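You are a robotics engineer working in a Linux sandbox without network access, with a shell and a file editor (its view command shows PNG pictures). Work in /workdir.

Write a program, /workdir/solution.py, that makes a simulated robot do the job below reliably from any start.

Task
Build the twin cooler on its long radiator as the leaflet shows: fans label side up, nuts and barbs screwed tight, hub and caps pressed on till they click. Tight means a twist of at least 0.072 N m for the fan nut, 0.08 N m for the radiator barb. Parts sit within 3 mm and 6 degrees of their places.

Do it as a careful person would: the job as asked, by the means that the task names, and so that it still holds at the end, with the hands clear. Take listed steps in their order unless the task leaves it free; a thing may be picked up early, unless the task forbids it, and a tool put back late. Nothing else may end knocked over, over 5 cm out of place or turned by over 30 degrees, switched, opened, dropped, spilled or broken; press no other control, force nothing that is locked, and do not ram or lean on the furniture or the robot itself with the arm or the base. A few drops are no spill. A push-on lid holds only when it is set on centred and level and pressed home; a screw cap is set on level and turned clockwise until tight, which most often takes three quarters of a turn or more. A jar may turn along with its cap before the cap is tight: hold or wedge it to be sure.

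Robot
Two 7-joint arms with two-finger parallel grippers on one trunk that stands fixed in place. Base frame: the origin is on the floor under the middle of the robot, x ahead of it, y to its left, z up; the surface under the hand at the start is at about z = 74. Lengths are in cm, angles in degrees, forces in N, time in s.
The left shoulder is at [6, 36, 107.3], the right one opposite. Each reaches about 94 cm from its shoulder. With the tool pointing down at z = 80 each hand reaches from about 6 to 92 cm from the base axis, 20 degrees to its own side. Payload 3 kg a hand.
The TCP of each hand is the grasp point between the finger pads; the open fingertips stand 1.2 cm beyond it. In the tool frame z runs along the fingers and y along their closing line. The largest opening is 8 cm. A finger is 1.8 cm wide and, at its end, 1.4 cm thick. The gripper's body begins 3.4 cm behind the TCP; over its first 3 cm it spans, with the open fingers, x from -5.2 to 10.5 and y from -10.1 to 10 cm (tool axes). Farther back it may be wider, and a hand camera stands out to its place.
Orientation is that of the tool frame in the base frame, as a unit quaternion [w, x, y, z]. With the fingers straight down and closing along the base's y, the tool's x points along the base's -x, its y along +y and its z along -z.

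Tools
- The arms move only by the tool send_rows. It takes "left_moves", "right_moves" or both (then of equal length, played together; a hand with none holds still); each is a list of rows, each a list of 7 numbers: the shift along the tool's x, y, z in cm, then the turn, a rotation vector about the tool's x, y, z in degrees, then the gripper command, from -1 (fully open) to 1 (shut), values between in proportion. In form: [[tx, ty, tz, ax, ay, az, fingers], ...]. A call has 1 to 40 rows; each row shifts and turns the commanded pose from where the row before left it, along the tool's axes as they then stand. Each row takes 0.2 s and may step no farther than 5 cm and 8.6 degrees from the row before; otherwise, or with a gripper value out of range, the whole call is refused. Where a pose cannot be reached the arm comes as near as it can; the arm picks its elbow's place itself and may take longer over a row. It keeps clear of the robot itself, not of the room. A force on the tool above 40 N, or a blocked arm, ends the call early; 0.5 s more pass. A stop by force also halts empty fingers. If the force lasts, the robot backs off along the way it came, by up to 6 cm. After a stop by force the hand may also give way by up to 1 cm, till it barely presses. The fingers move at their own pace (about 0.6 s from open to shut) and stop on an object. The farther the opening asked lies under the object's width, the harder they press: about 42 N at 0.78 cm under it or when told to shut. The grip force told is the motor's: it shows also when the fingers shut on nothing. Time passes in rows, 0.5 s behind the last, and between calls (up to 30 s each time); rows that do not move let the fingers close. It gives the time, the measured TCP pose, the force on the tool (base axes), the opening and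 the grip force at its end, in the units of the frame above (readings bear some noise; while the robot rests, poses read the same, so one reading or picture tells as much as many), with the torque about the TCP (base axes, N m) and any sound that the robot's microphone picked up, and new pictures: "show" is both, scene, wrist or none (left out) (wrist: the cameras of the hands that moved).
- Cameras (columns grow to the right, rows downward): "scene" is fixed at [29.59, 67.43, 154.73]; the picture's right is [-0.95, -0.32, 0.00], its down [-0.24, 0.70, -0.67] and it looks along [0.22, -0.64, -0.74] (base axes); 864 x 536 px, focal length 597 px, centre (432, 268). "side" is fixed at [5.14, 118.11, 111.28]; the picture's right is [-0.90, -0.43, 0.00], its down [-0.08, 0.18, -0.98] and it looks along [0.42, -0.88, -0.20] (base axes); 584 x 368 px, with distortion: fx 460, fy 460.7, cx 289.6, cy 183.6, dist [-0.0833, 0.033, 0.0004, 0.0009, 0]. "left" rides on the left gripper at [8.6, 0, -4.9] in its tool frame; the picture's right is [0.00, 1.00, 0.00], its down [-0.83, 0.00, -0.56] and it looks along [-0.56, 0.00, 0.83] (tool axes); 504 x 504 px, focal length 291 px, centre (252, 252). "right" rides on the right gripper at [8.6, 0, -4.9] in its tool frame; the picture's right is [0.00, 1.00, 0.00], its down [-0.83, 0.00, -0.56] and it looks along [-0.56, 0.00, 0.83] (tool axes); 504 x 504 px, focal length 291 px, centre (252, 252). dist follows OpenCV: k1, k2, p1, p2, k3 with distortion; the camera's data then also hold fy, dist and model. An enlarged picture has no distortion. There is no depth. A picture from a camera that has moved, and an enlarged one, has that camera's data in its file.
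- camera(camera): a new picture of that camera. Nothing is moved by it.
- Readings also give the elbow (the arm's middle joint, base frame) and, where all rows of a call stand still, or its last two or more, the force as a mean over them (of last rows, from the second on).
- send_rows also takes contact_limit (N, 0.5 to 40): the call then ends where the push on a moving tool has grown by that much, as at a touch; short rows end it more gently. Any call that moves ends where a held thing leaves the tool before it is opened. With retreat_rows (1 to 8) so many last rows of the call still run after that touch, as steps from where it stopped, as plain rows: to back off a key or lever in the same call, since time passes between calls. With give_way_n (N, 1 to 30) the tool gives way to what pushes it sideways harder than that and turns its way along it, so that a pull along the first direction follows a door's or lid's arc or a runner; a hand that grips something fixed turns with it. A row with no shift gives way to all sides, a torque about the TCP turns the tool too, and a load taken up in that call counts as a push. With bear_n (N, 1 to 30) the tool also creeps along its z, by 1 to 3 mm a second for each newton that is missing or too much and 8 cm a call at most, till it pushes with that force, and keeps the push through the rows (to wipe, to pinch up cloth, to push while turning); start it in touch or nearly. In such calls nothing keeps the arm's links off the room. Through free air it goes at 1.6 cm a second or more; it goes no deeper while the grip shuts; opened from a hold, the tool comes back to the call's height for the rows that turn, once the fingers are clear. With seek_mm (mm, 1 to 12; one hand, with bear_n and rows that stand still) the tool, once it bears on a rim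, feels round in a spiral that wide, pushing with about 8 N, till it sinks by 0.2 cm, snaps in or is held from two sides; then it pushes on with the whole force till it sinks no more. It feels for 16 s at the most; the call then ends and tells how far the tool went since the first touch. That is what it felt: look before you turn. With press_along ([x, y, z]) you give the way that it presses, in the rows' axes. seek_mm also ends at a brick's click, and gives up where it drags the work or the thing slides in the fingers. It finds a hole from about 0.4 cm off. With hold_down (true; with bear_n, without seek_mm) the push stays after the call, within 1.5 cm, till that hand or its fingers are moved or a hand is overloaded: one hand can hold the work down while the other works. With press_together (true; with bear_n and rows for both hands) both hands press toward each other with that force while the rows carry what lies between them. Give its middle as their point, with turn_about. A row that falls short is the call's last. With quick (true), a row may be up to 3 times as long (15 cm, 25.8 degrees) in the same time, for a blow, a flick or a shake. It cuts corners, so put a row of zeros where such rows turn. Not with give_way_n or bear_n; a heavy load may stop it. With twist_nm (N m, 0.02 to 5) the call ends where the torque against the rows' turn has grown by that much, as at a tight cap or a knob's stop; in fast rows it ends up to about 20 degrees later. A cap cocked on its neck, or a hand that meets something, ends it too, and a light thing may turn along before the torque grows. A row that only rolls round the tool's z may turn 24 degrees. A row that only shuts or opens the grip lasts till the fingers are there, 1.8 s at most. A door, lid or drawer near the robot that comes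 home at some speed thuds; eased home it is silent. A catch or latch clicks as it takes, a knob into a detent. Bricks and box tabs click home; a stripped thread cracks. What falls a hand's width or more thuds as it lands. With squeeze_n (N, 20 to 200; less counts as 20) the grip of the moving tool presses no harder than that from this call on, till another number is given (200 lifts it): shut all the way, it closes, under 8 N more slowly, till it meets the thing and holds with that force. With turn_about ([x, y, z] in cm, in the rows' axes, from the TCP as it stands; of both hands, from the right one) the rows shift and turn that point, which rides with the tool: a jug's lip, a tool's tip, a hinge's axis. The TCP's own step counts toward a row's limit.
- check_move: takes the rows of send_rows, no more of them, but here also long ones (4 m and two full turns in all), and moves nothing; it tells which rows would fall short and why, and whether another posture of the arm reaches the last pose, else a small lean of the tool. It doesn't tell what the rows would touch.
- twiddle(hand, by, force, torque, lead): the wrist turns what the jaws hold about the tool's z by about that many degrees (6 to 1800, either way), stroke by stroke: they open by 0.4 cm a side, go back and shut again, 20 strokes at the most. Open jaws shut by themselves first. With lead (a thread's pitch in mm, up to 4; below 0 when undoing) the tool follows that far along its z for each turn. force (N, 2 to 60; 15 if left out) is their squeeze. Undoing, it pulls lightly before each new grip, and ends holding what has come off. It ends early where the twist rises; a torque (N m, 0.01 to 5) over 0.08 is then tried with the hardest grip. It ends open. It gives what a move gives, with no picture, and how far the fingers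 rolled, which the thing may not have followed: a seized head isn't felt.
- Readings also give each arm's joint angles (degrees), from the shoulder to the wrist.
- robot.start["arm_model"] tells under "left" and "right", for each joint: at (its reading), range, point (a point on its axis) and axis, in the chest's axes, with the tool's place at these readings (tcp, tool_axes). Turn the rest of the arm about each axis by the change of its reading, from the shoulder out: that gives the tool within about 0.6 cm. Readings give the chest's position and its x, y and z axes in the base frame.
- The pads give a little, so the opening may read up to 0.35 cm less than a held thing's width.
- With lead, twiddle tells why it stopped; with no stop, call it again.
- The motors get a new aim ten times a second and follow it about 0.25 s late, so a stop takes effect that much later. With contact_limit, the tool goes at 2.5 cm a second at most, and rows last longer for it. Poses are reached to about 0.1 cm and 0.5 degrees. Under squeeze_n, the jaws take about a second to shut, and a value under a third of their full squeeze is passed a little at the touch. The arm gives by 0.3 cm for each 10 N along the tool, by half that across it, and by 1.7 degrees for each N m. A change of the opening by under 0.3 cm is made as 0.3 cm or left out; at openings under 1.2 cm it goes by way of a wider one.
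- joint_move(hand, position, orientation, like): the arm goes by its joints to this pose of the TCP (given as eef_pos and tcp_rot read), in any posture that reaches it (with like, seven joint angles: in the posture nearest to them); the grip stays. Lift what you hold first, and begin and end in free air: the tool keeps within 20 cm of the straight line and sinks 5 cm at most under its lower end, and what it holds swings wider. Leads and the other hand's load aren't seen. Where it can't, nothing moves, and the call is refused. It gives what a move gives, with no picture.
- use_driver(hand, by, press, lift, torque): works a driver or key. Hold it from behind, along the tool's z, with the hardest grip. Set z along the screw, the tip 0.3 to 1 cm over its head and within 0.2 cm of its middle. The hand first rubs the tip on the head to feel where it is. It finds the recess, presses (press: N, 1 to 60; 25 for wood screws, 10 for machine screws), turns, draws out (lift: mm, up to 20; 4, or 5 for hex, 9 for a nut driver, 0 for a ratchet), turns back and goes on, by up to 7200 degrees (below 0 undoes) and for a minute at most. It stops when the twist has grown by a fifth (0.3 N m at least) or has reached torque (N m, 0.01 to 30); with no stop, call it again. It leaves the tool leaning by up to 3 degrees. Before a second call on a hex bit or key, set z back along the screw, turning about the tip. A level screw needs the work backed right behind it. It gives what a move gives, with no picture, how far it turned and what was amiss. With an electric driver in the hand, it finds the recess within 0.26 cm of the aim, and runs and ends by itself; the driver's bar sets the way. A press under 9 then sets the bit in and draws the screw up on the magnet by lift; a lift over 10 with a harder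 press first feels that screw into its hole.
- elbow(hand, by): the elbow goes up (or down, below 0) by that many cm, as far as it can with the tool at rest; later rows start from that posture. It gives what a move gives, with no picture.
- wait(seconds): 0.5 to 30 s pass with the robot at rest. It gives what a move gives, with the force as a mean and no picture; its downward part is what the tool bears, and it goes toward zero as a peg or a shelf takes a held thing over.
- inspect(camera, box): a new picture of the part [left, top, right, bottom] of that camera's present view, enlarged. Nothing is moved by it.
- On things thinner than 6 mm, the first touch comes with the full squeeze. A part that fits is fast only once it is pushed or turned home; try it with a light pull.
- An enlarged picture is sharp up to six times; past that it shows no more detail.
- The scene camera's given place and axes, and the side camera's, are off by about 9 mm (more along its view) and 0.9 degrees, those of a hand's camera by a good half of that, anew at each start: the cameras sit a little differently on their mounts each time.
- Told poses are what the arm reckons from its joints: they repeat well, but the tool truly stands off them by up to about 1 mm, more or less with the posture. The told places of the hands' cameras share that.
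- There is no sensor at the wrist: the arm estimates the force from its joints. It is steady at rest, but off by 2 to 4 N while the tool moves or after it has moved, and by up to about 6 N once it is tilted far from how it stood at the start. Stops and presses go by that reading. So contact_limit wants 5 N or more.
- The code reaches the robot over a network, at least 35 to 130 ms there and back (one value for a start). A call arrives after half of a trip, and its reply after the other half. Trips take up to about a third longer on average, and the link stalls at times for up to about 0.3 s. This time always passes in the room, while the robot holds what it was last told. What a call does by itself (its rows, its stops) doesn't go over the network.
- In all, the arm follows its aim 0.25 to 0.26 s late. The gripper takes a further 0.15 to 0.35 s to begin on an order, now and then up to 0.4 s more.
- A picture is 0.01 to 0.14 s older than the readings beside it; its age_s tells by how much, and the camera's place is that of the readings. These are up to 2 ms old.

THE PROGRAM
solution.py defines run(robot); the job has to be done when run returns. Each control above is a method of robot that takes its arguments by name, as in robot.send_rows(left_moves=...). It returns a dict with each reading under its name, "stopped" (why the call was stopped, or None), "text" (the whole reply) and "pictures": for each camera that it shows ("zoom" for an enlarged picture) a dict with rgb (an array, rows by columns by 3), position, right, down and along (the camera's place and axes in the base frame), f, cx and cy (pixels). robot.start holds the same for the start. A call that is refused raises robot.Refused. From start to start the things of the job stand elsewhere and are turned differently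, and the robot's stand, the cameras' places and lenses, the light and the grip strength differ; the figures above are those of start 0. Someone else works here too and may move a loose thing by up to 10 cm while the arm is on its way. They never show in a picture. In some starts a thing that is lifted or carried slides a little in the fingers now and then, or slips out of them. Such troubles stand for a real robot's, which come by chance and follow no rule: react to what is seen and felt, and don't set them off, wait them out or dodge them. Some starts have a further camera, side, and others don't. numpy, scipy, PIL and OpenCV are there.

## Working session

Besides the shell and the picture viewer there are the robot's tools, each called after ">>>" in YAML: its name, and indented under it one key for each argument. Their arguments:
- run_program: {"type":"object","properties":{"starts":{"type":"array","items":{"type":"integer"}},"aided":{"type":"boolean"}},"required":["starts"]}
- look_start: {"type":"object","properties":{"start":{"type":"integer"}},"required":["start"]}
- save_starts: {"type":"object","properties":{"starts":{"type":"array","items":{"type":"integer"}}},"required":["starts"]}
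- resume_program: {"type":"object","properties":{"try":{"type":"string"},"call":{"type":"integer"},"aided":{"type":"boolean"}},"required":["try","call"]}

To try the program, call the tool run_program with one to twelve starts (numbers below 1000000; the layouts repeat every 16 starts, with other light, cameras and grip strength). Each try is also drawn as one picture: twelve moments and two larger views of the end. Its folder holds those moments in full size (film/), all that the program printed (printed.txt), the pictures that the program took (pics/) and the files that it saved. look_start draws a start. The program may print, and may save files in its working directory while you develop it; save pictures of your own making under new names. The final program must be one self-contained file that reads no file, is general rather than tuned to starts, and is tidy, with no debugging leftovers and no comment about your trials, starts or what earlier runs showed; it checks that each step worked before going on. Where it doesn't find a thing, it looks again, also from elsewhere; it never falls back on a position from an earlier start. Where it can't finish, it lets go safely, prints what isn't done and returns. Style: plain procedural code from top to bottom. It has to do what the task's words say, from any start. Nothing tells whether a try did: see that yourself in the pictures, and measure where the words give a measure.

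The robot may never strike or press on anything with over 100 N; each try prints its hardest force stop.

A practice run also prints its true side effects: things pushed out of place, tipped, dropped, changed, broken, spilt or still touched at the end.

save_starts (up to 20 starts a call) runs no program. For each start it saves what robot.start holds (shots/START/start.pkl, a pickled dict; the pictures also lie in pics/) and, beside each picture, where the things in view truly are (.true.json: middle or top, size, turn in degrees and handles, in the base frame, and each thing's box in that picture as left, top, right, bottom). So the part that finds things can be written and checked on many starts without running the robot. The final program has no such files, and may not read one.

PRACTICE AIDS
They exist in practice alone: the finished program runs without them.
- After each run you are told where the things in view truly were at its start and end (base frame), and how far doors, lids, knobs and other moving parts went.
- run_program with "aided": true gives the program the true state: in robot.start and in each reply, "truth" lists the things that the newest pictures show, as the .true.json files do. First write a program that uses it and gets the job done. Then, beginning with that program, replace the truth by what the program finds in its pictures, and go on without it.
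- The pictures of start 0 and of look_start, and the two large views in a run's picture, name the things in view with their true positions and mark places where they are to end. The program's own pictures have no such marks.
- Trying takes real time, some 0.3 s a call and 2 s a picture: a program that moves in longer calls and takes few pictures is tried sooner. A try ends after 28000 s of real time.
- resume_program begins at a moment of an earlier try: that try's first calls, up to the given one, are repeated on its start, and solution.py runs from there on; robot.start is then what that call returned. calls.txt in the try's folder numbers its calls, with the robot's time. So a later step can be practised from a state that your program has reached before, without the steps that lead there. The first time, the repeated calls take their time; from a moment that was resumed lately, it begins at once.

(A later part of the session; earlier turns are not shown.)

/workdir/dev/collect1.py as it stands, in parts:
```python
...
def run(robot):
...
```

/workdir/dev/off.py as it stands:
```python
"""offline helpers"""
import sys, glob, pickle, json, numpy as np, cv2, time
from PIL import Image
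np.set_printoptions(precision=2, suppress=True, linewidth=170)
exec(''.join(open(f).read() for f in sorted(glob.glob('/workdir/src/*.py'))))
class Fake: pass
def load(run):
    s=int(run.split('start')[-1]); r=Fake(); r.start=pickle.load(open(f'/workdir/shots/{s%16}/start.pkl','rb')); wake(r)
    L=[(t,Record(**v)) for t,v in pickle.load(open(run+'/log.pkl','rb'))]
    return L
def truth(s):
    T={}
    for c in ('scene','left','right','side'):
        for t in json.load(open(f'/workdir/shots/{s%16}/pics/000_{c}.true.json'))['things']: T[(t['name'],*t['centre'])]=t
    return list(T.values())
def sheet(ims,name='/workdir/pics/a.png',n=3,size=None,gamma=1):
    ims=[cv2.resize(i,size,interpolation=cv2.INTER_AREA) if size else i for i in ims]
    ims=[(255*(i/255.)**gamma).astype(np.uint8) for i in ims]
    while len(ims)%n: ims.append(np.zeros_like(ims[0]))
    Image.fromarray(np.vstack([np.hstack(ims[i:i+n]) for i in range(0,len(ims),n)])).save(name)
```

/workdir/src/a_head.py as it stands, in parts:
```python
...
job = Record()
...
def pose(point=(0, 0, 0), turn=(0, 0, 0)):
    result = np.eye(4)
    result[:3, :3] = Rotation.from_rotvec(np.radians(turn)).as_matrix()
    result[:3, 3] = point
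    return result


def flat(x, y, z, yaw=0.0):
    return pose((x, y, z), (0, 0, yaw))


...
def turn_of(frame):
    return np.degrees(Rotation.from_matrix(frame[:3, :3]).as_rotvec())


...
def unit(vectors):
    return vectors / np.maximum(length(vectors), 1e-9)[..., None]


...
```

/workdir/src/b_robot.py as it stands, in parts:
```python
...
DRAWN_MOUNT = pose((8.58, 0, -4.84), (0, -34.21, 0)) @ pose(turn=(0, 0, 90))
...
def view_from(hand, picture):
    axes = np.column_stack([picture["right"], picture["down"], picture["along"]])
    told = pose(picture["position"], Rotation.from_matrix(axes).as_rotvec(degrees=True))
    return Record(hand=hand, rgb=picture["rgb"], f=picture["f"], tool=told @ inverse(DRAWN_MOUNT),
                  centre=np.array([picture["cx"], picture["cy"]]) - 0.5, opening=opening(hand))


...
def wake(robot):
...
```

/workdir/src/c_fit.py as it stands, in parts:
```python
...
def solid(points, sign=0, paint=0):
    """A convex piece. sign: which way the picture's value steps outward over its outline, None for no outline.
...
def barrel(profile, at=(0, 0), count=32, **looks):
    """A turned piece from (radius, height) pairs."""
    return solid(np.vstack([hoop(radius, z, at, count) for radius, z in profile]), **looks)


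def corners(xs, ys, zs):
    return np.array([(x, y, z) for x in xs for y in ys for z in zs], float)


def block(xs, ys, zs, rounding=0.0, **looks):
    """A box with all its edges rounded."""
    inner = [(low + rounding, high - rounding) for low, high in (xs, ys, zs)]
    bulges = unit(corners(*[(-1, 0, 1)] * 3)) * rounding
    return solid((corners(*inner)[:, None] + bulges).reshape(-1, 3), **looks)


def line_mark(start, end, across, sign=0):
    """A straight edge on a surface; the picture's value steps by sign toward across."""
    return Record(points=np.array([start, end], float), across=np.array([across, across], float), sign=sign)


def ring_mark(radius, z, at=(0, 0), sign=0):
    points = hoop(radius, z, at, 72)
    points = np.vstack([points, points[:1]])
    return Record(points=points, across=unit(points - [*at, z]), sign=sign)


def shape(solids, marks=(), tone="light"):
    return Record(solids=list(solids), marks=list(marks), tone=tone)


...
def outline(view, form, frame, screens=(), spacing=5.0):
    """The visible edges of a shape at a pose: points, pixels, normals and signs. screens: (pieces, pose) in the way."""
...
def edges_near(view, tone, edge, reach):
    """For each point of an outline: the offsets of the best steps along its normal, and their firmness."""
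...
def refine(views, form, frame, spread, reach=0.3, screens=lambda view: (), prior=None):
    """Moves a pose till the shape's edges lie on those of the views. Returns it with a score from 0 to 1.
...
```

View /workdir/start0/pics/000_scene.png

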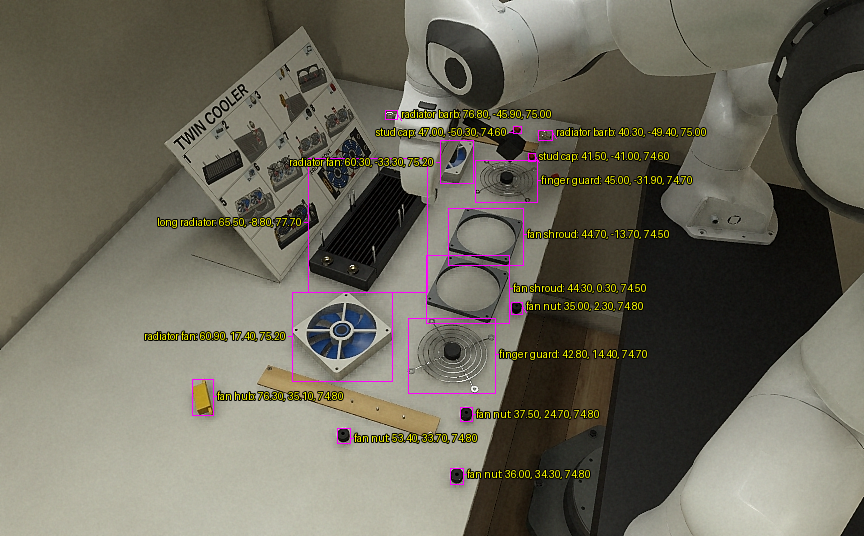

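View /workdir/pics/leaflet.png

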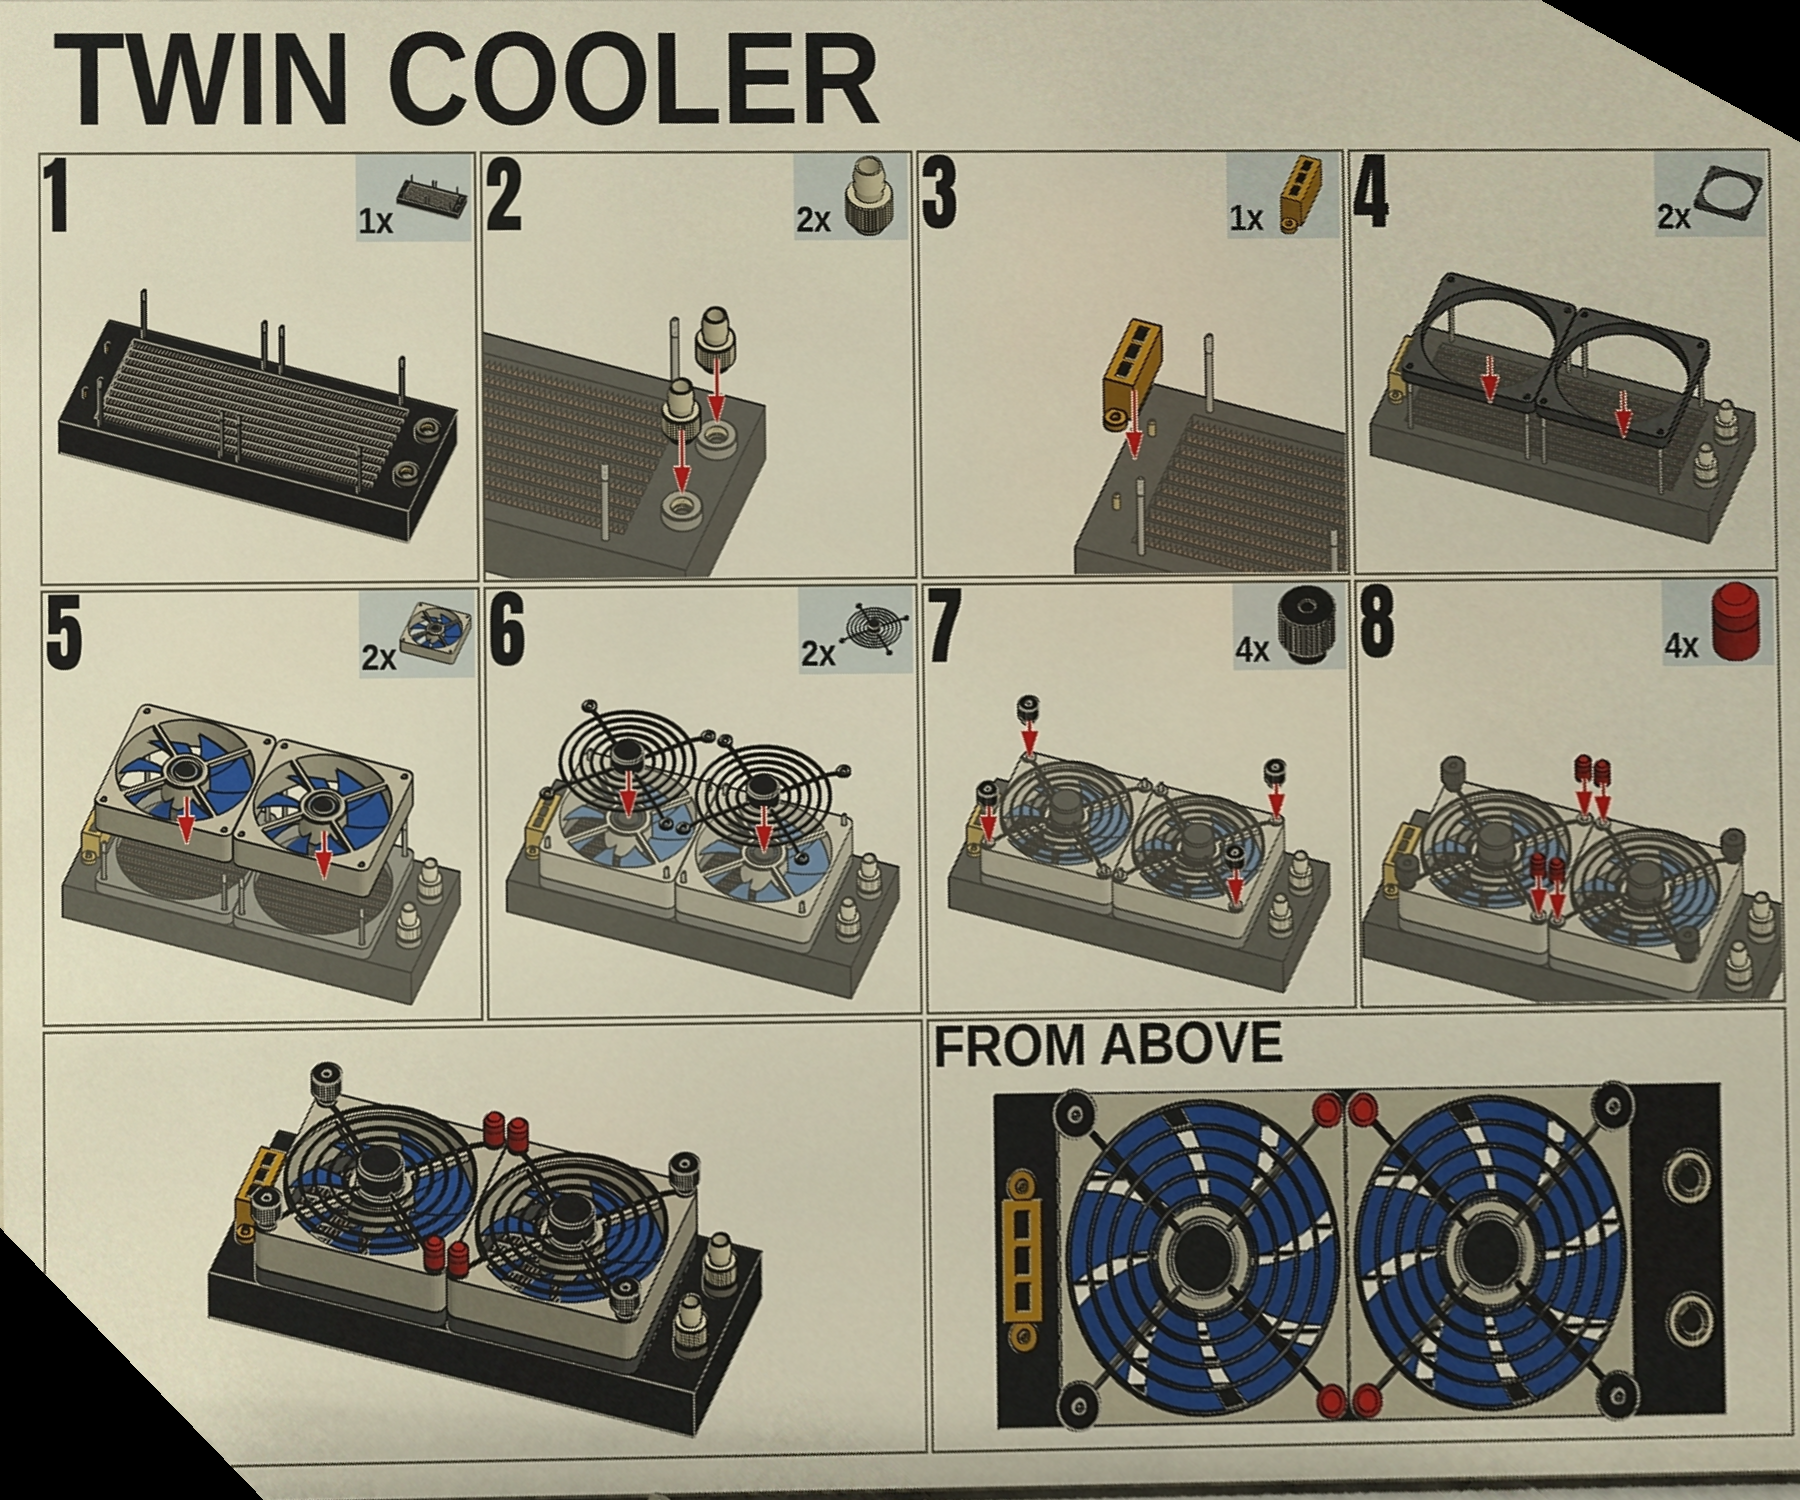

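```bash
cd /workdir; cat > /tmp/t.py <<'E'
exec(open('dev/off.py').read())
ims=[]
for s in (0,2):
    L=load(f'runs/007_start{s}')
    print([(t,v.hand,v.rgb.shape[0],round(v.f)) for t,v in L if t.startswith('finger')])
    ims+=[v.rgb for t,v in L if t.startswith('finger') and v.hand=='left']
sheet(ims,n=5,size=(336,336),gamma=0.7)
E
python3 /tmp/t.py
```

```text
[('fingers', 'left', 504, 291), ('fingerz', 'left', 504, 1063), ('fingerz', 'left', 504, 1063), ('fingers', 'left', 504, 291), ('fingerz', 'left', 504, 863), ('fingers', 'right', 504, 291), ('fingerz', 'right', 504, 1063), ('fingerz', 'right', 504, 1063), ('fingers', 'right', 504, 291), ('fingerz', 'right', 504, 863)]
[('fingers', 'left', 504, 291), ('fingerz', 'left', 504, 1063), ('fingerz', 'left', 504, 1063), ('fingers', 'left', 504, 291), ('fingerz', 'left', 504, 863), ('fingers', 'right', 504, 291), ('fingerz', 'right', 504, 1063), ('fingerz', 'right', 504, 1063), ('fingers', 'right', 504, 291), ('fingerz', 'right', 504, 863)]
```

View /workdir/pics/a.png

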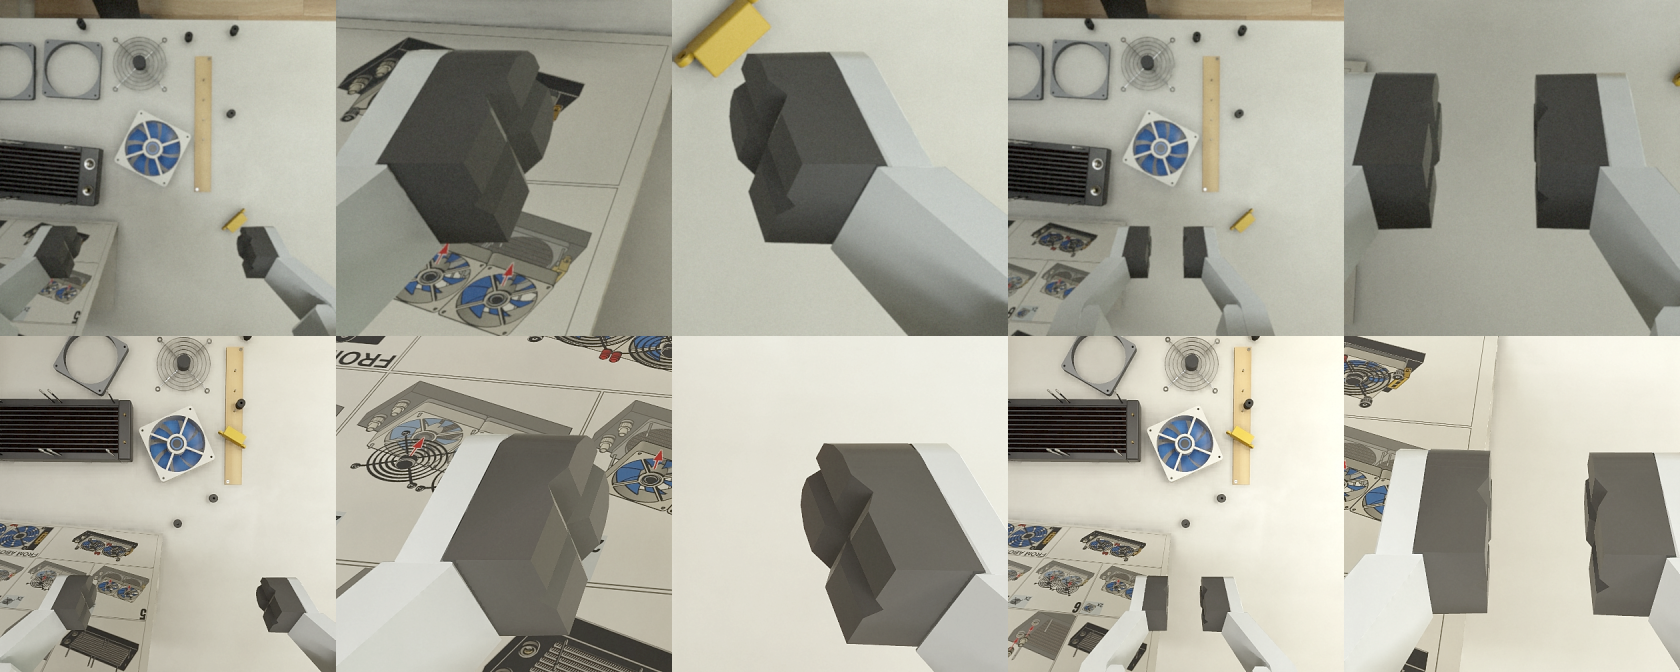

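```bash
cd /workdir; cat dev/base0.py | head -60; python3 -c "
import pickle
L=pickle.load(open('runs/005_start0/log.pkl','rb')); print(len(L)); e=L[30]; print(type(e), {k:(type(v), getattr(v,'shape',None)) for k,v in (e.items() if isinstance(e,dict) else enumerate(e))})"
```

```text
import time, pickle
import numpy as np
from scipy.spatial.transform import Rotation as Rot
np.set_printoptions(precision=3, suppress=True, linewidth=160)
S = {}
def call(name, **a):
    t=time.time()
    r = getattr(S['robot'], name)(**a)
    if 'left_eef_pos' in r: S['r'] = r
    S['dt']=time.time()-t
    return r
def pose(h):
    q = S['r'][h+'_tcp_rot']
    return np.array(S['r'][h+'_eef_pos']), Rot.from_quat([q[1],q[2],q[3],q[0]]).as_matrix()
def down(yaw=0, tilt=0):
    return Rot.from_euler('z', yaw, degrees=True).as_matrix() @ np.diag([-1.,1,-1]) @ Rot.from_euler('y', tilt, degrees=True).as_matrix()
def rows_to(p0,R0,p1,R1,g,step=4.5,turn=8):
    w = Rot.from_matrix(R0.T@R1).as_rotvec()
    n = max(1,int(np.ceil(max(np.linalg.norm(p1-p0)/step, np.degrees(np.linalg.norm(w))/turn))))
    out=[]
    for i in range(n):
        R = R0@Rot.from_rotvec(w*i/n).as_matrix()
        out.append([*map(float,R.T@(p1-p0)/n), *map(float,np.degrees(w)/n), g])
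    return out
def go(h,p,R,g=-1,step=4.5,**k):
    p0,R0=pose(h)
    rows=rows_to(p0,R0,np.array(p,float),R,g,step)
    while rows:
        r=call('send_rows', **{h+'_moves':rows[:40]}, **k); rows=rows[40:]
        if r['stopped']: print('stopped',r['stopped']); break
    return r
def err(h,p,R):
    p0,R0=pose(h)
    return p0-p, np.degrees(Rot.from_matrix(R0@R.T).as_rotvec())
CAM=np.array([8.58,0,-4.84]); MR=Rot.from_euler('y',-34.21,degrees=True).as_matrix()@np.array([[0,-1,0],[1,0,0],[0,0,1.]])
def fine(c):
    R=np.array([c['right'],c['down'],c['along']]).T; u,_,vt=np.linalg.svd(R); Rt=u@vt@MR.T
    return np.array(c['position'])-Rt@CAM, Rt
CMD={}
def path(h,ws,g=-1,step=4.5,**k):
    rows=[]
    for p,R in ws:
        rows+=rows_to(*CMD[h],np.array(p,float),R,g,step); CMD[h]=(np.array(p,float),R)
    while rows:
        r=call('send_rows', **{h+'_moves':rows[:40]}, **k); rows=rows[40:]
        if r['stopped']: print('stopped',r['stopped']); CMD[h]=pose(h); break
    return r
71
<class 'dict'> {'tag': (<class 'str'>, None), 'h': (<class 'str'>, None), 'pic': (<class 'dict'>, None), 'pose': (<class 'tuple'>, None), 'width': (<class 'float'>, None)}
```

```bash
cd /workdir; cat >> dev/off.py <<'E'
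def load_old(run):
    s=int(run.split('start')[-1]); r=Fake(); r.start=pickle.load(open(f'/workdir/shots/{s%16}/start.pkl','rb')); wake(r)
    out=[]
    for e in pickle.load(open(run+'/log.pkl','rb')):
        v=view_from(e['h'],e['pic']); v.opening=e['width']; out.append((e['tag'],v))
    return out
def draw(view,form,frame,screens=(),im=None,col=(0,255,0),gamma=0.7,scale=1,spacing=4):
    if im is None:
        im=(255*(view.rgb/255.)**gamma).astype(np.uint8)
        if scale!=1: im=cv2.resize(im,None,fx=scale,fy=scale,interpolation=cv2.INTER_CUBIC)
    e=outline(view,form(view) if callable(form) else form,frame,screens,spacing=spacing)
    for p,n,s in zip(e.pixels,e.normals,e.signs):
        q=(p+0.5)*scale-0.5
        cv2.circle(im,tuple(np.round(q*16).astype(int).tolist()),12,col if s==0 else ((255,0,0) if s>0 else (0,160,255)),-1,cv2.LINE_AA,4)
    return im
E
cat > /tmp/t.py <<'E'
exec(open('dev/off.py').read())
L=load_old('runs/005_start0')
print([(i,t) for i,(t,v) in enumerate(L) if i>=24])
sheet([L[i][1].rgb for i in (34,35,36,37,65,66,67,68)],n=4,gamma=0.6)
E
python3 /tmp/t.py
```

```text
[(24, 'fantop'), (25, 'fanhub'), (26, 'guardtop'), (27, 'guardz'), (28, 'guardeye'), (29, 'guardside'), (30, 'guardz'), (31, 'shroudtop'), (32, 'shroudz'), (33, 'shroudhole'), (34, 'radtop'), (35, 'port'), (36, 'radside'), (37, 'port'), (38, 'nut'), (39, 'nutz'), (40, 'nut'), (41, 'nutz'), (42, 'hub'), (43, 'hubz'), (44, 'hub'), (45, 'hubz'), (46, 'hub'), (47, 'hubz'), (48, 'hub'), (49, 'hubz'), (50, 'fing'), (51, 'fingz'), (52, 'fingz'), (53, 'fing'), (54, 'fingz'), (55, 'fingz'), (56, 'fing'), (57, 'fingz'), (58, 'fingz'), (59, 'barb'), (60, 'barbz'), (61, 'capz'), (62, 'barb'), (63, 'barbz'), (64, 'capz'), (65, 'radtop'), (66, 'pins'), (67, 'stud'), (68, 'radside'), (69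, 'pins'), (70, 'stud')]
```

View /workdir/pics/a.png

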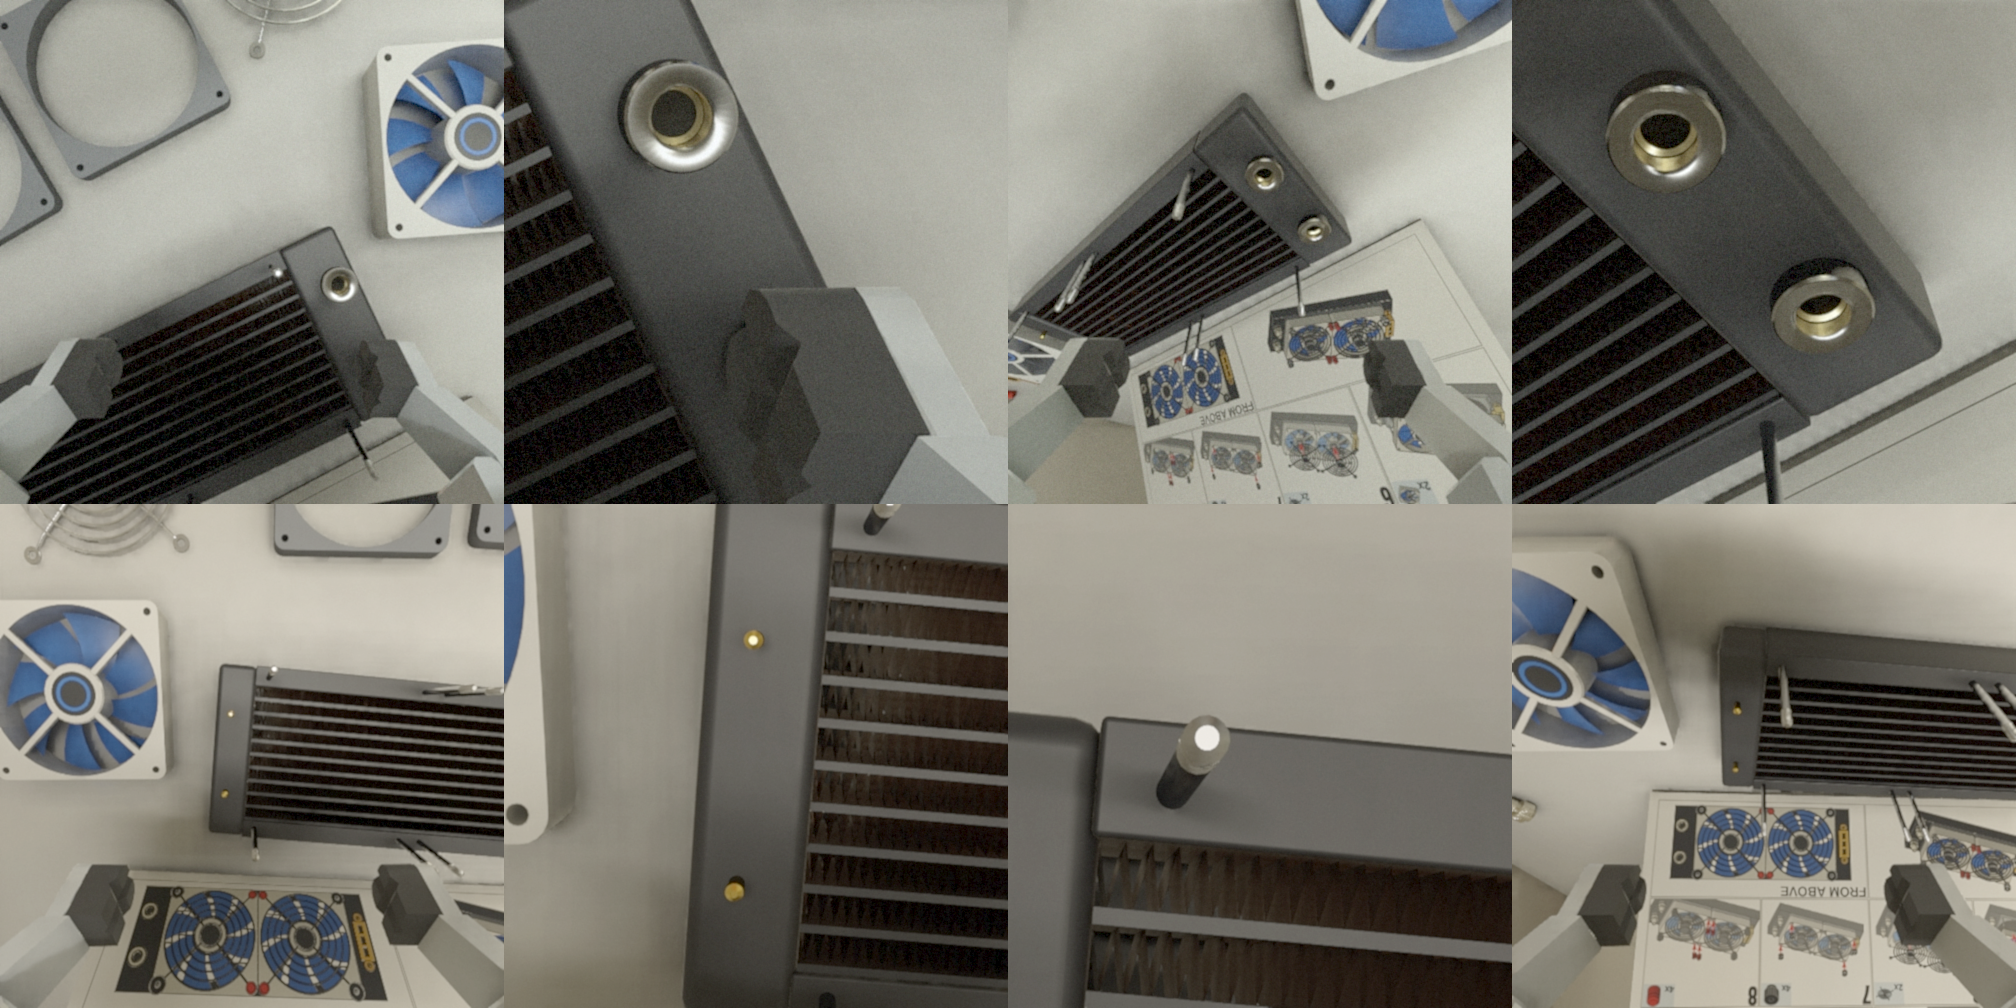

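```bash
cd /workdir; cat > dev/dims.py <<'E'
"""offline: fit named parameters so that model edges lie on picture edges"""
from scipy.spatial import cKDTree
def fit_params(P, free, scene, views, widths=(0.3,0.15,0.07,0.04,0.02,0.02), prior=None, verbose=True, cap=400):
    """scene(P, view) -> (form, frame, screens); may set job.arms[..].mount. free: {name: delta}"""
    P=dict(P); P0=dict(P); names=list(free); prior=prior or {}
    for width in widths:
        J=[];O=[];W=[];S=[];H=[]
        for v in views:
            form,frame,scr=scene(P,v); e=outline(v,form,frame,scr,spacing=4)
            if len(e.points)<5: continue
            sc=v.f/e.depths; o,w=edges_near(v,form.tone,e,int(np.clip(width*np.median(sc),3,60)))
            j=np.zeros((len(sc),len(names)))
            for k,n in enumerate(names):
                if '@' in n and n.split('@')[1] not in (v.hand,getattr(v,'key',None),getattr(v,'hkey',None)): continue
                Q=dict(P); Q[n]+=free[n]; f2,fr2,s2=scene(Q,v); e2=outline(v,f2,fr2,(),spacing=4)
                if len(e2.points)<5: continue
                d,i=cKDTree(np.c_[e2.pixels,e2.normals*10,e2.owners*50]).query(np.c_[e.pixels,e.normals*10,e.owners*50])
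                j[:,k]=np.where(d<4,((e2.pixels[i]-e.pixels)*unit(e.normals+e2.normals[i])).sum(1)/free[n],0)
            J.append(j);O.append(o);W.append(w);S.append(sc);H.append(np.full(len(sc),min(1,cap/len(sc))))
        J,O,W,S,H=(np.concatenate(a) for a in (J,O,W,S,H))
        st=np.array([1/prior.get(n,free[n]*40)**2 for n in names]); dr=np.array([P[n]-P0[n] for n in names]); ch=np.zeros(len(names))
        for nar in (0.7,0.7,0.55,0.45,0.35,0.3,0.25):
            b=np.maximum(width*nar*S,0.6+0.006*S)[:,None]
            m=W*np.exp(-0.5*((O-(J@ch)[:,None])/b)**2); t=m/(m.sum(1,keepdims=True)+0.15)*(H/(0.3+0.25*b[:,0])**2)[:,None]
            A=(J.T*t.sum(1))@J+np.diag(st); ch=np.linalg.solve(A,J.T@(t*O).sum(1)-st*dr)
        for n,c in zip(names,ch): P[n]+=c
        if verbose: print('w',width,'score %.3f'%m.max(1).mean(),'n',len(J),'maxstep %.2f'%np.max(np.abs(ch)/np.array([free[n] for n in names])),flush=True)
    return P,dict(zip(names,np.sqrt(np.diag(np.linalg.inv(A)))))
def six(P,pre,key):
    return pose([P.get(f'{pre}{a}@{key}',0) for a in 'xyz'],[P.get(f'{pre}{a}@{key}',0) for a in 'abc'])
def add6(P,free,pre,key,vals=(0,)*6,which='xyzabc'):
    for a,x in zip('xyzabc',vals):
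        P[f'{pre}{a}@{key}']=float(x)
        if a in which: free[f'{pre}{a}@{key}']=0.004 if a in 'xyz' else 0.02
def mount_of(m):
    return pose(DRAWN_MOUNT[:3,3]+m[:3,3])@pose(turn=turn_of(m))@pose(-DRAWN_MOUNT[:3,3])@DRAWN_MOUNT
def show(P,sd): print(', '.join(f'{n}={P[n]:.3f}±{sd[n]:.3f}' for n in sd))
E
cat > dev/radm.py <<'E'
import functools
RP=dict(cx=12.15,cy=6.0,tx1=15.85,tx0=14.55,ty=5.9,tz=3.0,tr=0.25,sr=0.15,tipr=0.175,tip0=6.2,tip1=7.3,sx=11.25,si=0.75,sy=5.25,pitch=0.93,tw=0.1,tuz=2.9,rail=4.65,px=14.1,py=2.75,pr=1.05,pz=3.5,pb=0.5,hx=-13.5,hy=2.7,hr=0.15,hz=3.6,gx=12.15)
@functools.lru_cache(200)
def _rad(items):
    p=Record(**dict(items))
    S=[block((-p.cx,p.cx),(-p.cy,p.cy),(0,3),0.06,sign=1,paint=1),block((p.cx,p.tx1),(-p.ty,p.ty),(3-p.tz,p.tz),p.tr,sign=1,paint=1),block((-p.tx0,-p.cx),(-p.ty,p.ty),(3-p.tz,p.tz),p.tr,sign=1,paint=1)]
    k=2
    for x in (-p.sx,-p.si,p.si,p.sx):
        for y in (-p.sy,p.sy):
            S+=[barrel([(p.sr,3),(p.sr,p.tip0)],(x,y),16,paint=k),barrel([(p.tipr,p.tip0),(p.tipr,p.tip1-0.1),(0.1,p.tip1)],(x,y),16,paint=k)]; k+=1
    M=[]
    for s in (-1,1):
        S+=[barrel([(p.pr,3),(p.pr,p.pz)],(p.px,s*p.py),paint=20+s),barrel([(p.hr,3),(p.hr,p.hz-0.05),(p.hr-0.05,p.hz)],(p.hx,s*p.hy),16,paint=30+s)]
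        M+=[ring_mark(p.pb,p.pz,(p.px,s*p.py)),ring_mark(p.pr-0.02,p.pz,(p.px,s*p.py))]
        M+=[line_mark((-12,s*p.rail,3),(12,s*p.rail,3),(0,s,0),1),line_mark((s*p.gx,-4.5,3),(s*p.gx,4.5,3),(s,0,0),1)]
        for i in range(-4,5): M.append(line_mark((-11.8,i*p.pitch+s*p.tw,p.tuz),(11.8,i*p.pitch+s*p.tw,p.tuz),(0,s,0),-1))
    return shape(S,M)
def rad_form(P): return _rad(tuple((k,P[k]) for k in RP))
def finger_screens(v):
    out=[]
    for s in (-1,1):
        y=v.opening/2
        out.append(solid(np.vstack([corners((-1,1),(s*(y-.05),s*(y+1.5)),(-.6,1.25)),corners((-1.2,1.2),(s*(y+.7),s*(y+2.9)),(-3.5,))]),sign=None))
    return [(out,v.tool)]
E
cat > /tmp/t.py <<'E'
exec(open('dev/off.py').read()); exec(open('dev/dims.py').read()); exec(open('dev/radm.py').read())
L=load('runs/007_start0')
t=[t for t in truth(0) if 'long' in t['name']][0]; print(t)
m=pose([-0.36,0.36,0],[-0.12,-0.53,-0.55]); job.arms['left'].mount=mount_of(m)
V=[v for tag,v in L if tag.startswith('rad') and v.hand=='left']
F=flat(t['centre'][0],t['centre'][1],74,t['yaw'] if 'yaw' in t else t['turn'])@flat(-0.65,0,0)
form=rad_form(RP)
t0=time.time(); F2,sc=refine(V,form,F,[1,1,.3,.3,.3,3],0.5,finger_screens); print(time.time()-t0,sc,F2[:3,3],turn_of(F2))
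sheet([draw(v,form,F2,finger_screens(v)) for v in V[:6]],n=3)
E
python3 /tmp/t.py
```

```text
{'name': 'long radiator', 'centre': [65.5, -8.8, 77.7], 'size': [30.4, 12.0, 7.4], 'yaw': 85.0, 'tilt': 0, 'foot_top_z': [74.0, 81.3], 'box': [252, 180, 333, 224]}
0.7348001003265381 0.5028601753549116 [65.54 -9.31 73.85] [-0.82 -1.04 85.31]
```

View /workdir/pics/a.png

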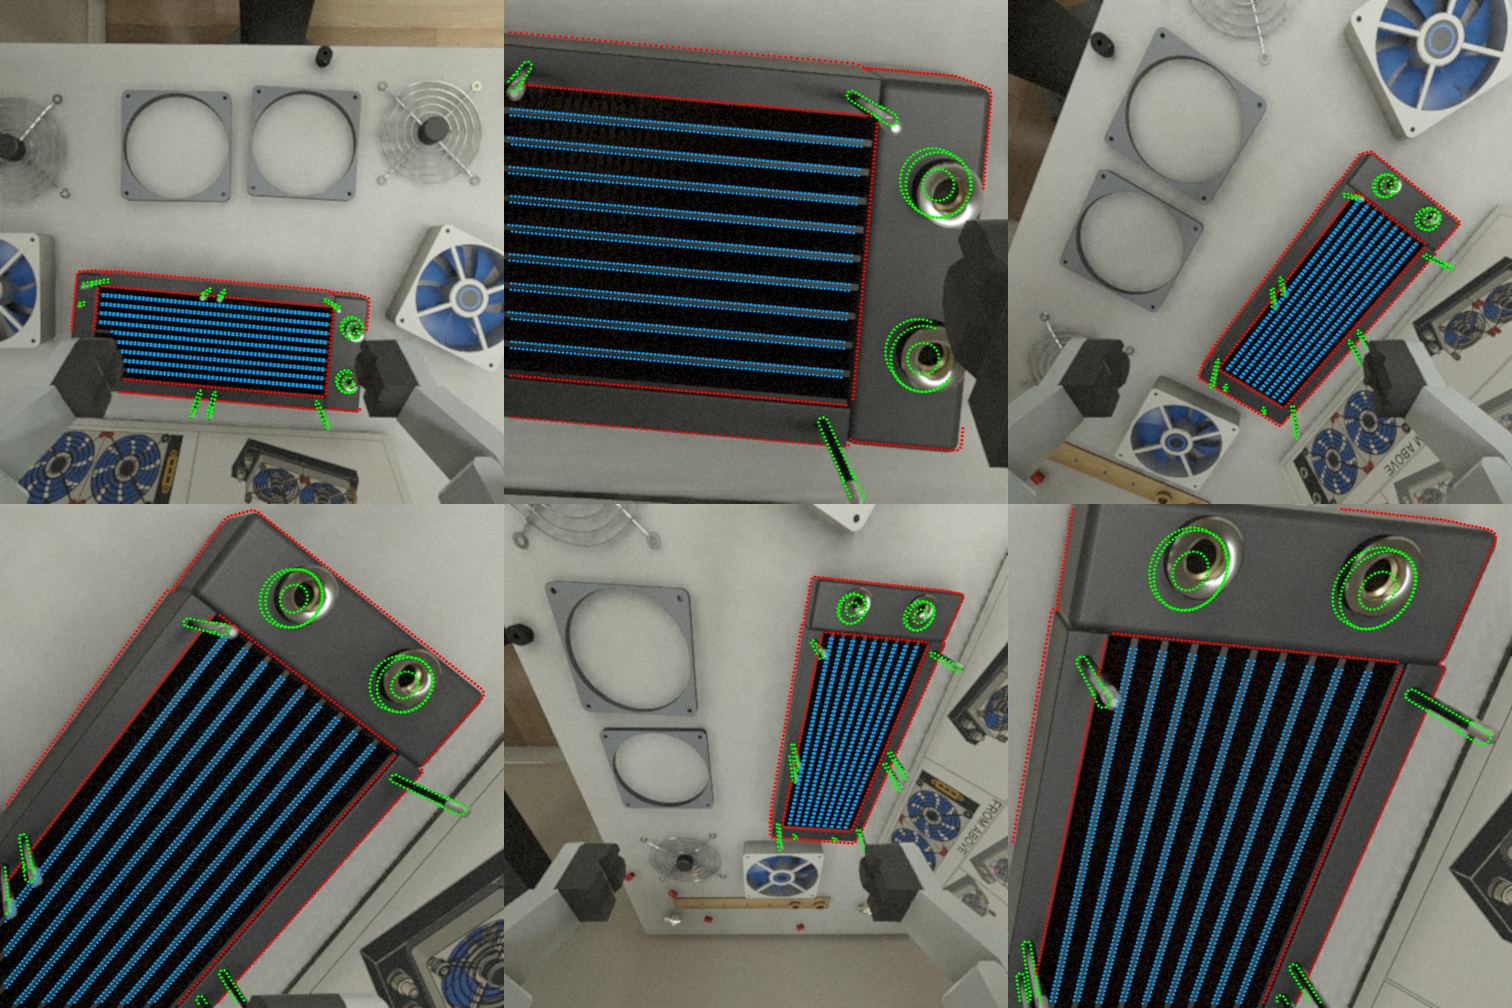

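```bash
cd /workdir; cat > /tmp/t.py <<'E'
exec(open('dev/off.py').read()); exec(open('dev/dims.py').read()); exec(open('dev/radm.py').read())
P=dict(RP); P.update(px=14.2,py=2.8,tip1=7.35,tuz=2.95); free={}; V=[]
for s in (0,2):
    L=load(f'runs/007_start{s}')
    t=[t for t in truth(s) if 'long' in t['name']][0]
    for tag,v in L:
        if tag.startswith('rad'): v.key=str(s); v.hkey=v.hand[0]+str(s); v.t=t; V.append(v)
    for h in 'lr': add6(P,free,'m',h+str(s)); add6(P,free,'r',h+str(s))
def scene(P,v):
    job.arms[v.hand].mount=mount_of(six(P,'m',v.hkey)); t=v.t
    return rad_form(P),flat(t['centre'][0],t['centre'][1],74,t['yaw'])@flat(-0.65,0,0)@six(P,'r',v.hkey),finger_screens(v)
prior={n:(0.4 if n[1] in 'xyz' else 0.6) for n in free}
t0=time.time()
P,sd=fit_params(P,free,scene,V,widths=(1.2,0.8,0.5,0.3),prior=prior); show(P,sd); print(time.time()-t0)
pickle.dump(P,open('/tmp/P.pkl','wb'))
sheet([draw(v,*scene(P,v)) for v in V[1::8]],n=3)
E
python3 /tmp/t.py
```

```text
w 1.2 score 0.742 n 96650 maxstep 193.25
w 0.8 score 0.752 n 95704 maxstep 117.52
w 0.5 score 0.729 n 95646 maxstep 146.74
w 0.3 score 0.659 n 95622 maxstep 49.99
mx@l0=-0.358±0.008, my@l0=-0.638±0.010, mz@l0=-0.915±0.008, ma@l0=-2.044±0.014, mb@l0=-0.043±0.015, mc@l0=0.458±0.033, rx@l0=-0.263±0.007, ry@l0=-0.256±0.004, rz@l0=0.326±0.006, ra@l0=2.080±0.029, rb@l0=0.483±0.021, rc@l0=-1.042±0.035, mx@r0=-0.112±0.007, my@r0=-0.149±0.009, mz@r0=0.379±0.007, ma@r0=-0.406±0.015, mb@r0=0.427±0.015, mc@r0=-0.232±0.031, rx@r0=0.150±0.005, ry@r0=0.026±0.003, rz@r0=-0.173±0.004, ra@r0=-1.057±0.028, rb@r0=-0.033±0.020, rc@r0=-0.152±0.032, mx@l2=-0.092±0.006, my@l2=-0.368±0.007, mz@l2=0.676±0.007, ma@l2=0.511±0.012, mb@l2=-0.443±0.012, mc@l2=-0.043±0.026, rx@l2=0.066±0.005, ry@l2=0.008±0.003, rz@l2=-0.236±0.004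, ra@l2=0.229±0.025, rb@l2=0.188±0.019, rc@l2=-0.124±0.027, mx@r2=0.202±0.007, my@r2=-0.310±0.009, mz@r2=-0.389±0.007, ma@r2=-0.074±0.014, mb@r2=-0.388±0.014, mc@r2=0.274±0.029, rx@r2=-0.018±0.005, ry@r2=0.204±0.003, rz@r2=-0.098±0.005, ra@r2=0.418±0.027, rb@r2=0.261±0.020, rc@r2=0.144±0.030
31.868720293045044
```

View /workdir/pics/a.png

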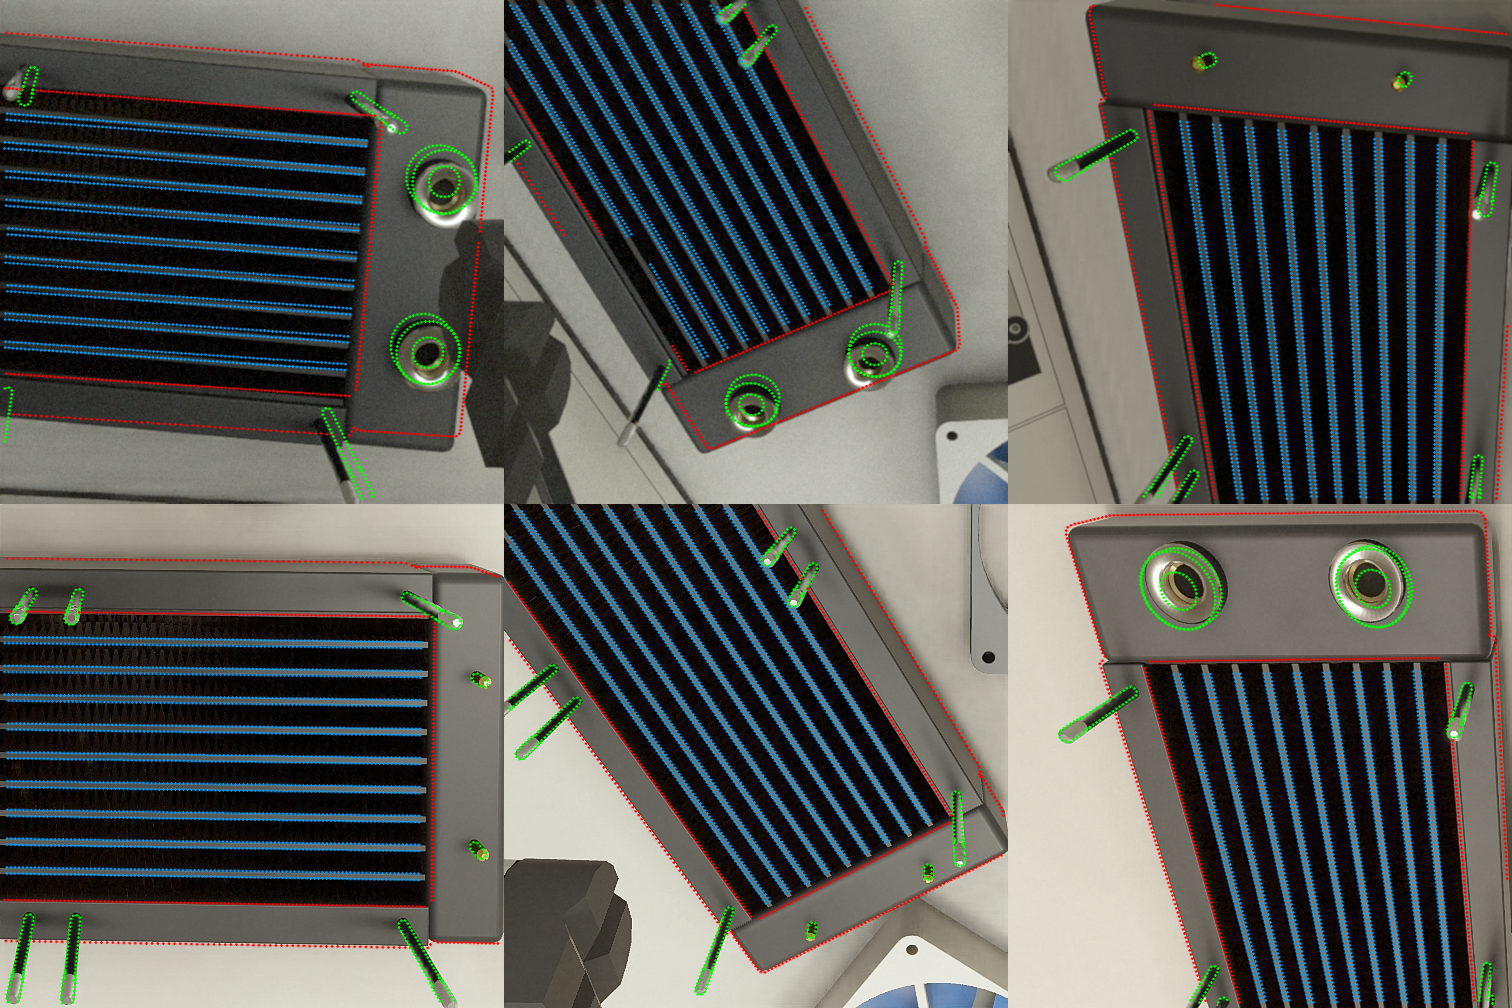

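```bash
cd /workdir; cat > dev/padm.py <<'E'
import functools
FP=dict(fx=0.88,bx=-0.9,z0=-0.48,z1=1.17,ch=0.17,py=0.94,ry=0.8,mo=1.39,mo0=1.39,fo0=1.45,fo1=2.6,fx1=1.0,fi1=1.4,bx1=-1.0,iy=0.0)
@functools.lru_cache(200)
def _pad(items,op):
    p=Record(**dict(items)); M=[]
    for s in (-1,1):
        def L(a,b,ac,sg): M.append(line_mark((a[0],s*(op/2+a[1]),a[2]),(b[0],s*(op/2+b[1]),b[2]),(ac[0],s*ac[1],ac[2]),sg))
        L((p.fx,p.py,-0.4),(p.fx,p.py,0.9),(0,1,0),1)          # pad to metal
        L((0.7,p.ry,p.z0),(-0.7,p.ry,p.z0),(0,1,0),1)          # pad to finger
        L((0.8,0.15,p.z1),(0.8,0.85,p.z1),(0,0,1),1)          # tip
        L((-0.9,0.1,p.z0+p.iy),(-0.9,0.7,p.z0+p.iy),(-1,0,0),1)          # rear far edge
    return shape([],M)
def pad_form(P,v): return _pad(tuple((k,P[k]) for k in FP),min(v.opening,8.0))
E
cat > /tmp/t.py <<'E'
exec(open('dev/off.py').read()); exec(open('dev/dims.py').read()); exec(open('dev/padm.py').read())
L=load('runs/007_start0')
m=pose([-0.36,0.36,0],[-0.12,-0.53,-0.55]); job.arms['left'].mount=mount_of(m)
V=[v for tag,v in L if tag=='fingerz' and v.hand=='left']+[v for tag,v in L if tag=='fingers' and v.hand=='left']
print([v.opening for v in V])
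sheet([draw(v,pad_form(FP,v),v.tool,scale=1.5) for v in V[1:5]],n=2)
E
python3 /tmp/t.py
```

```text
[8.0, 8.0, 1.6, 8.0, 1.6]
```

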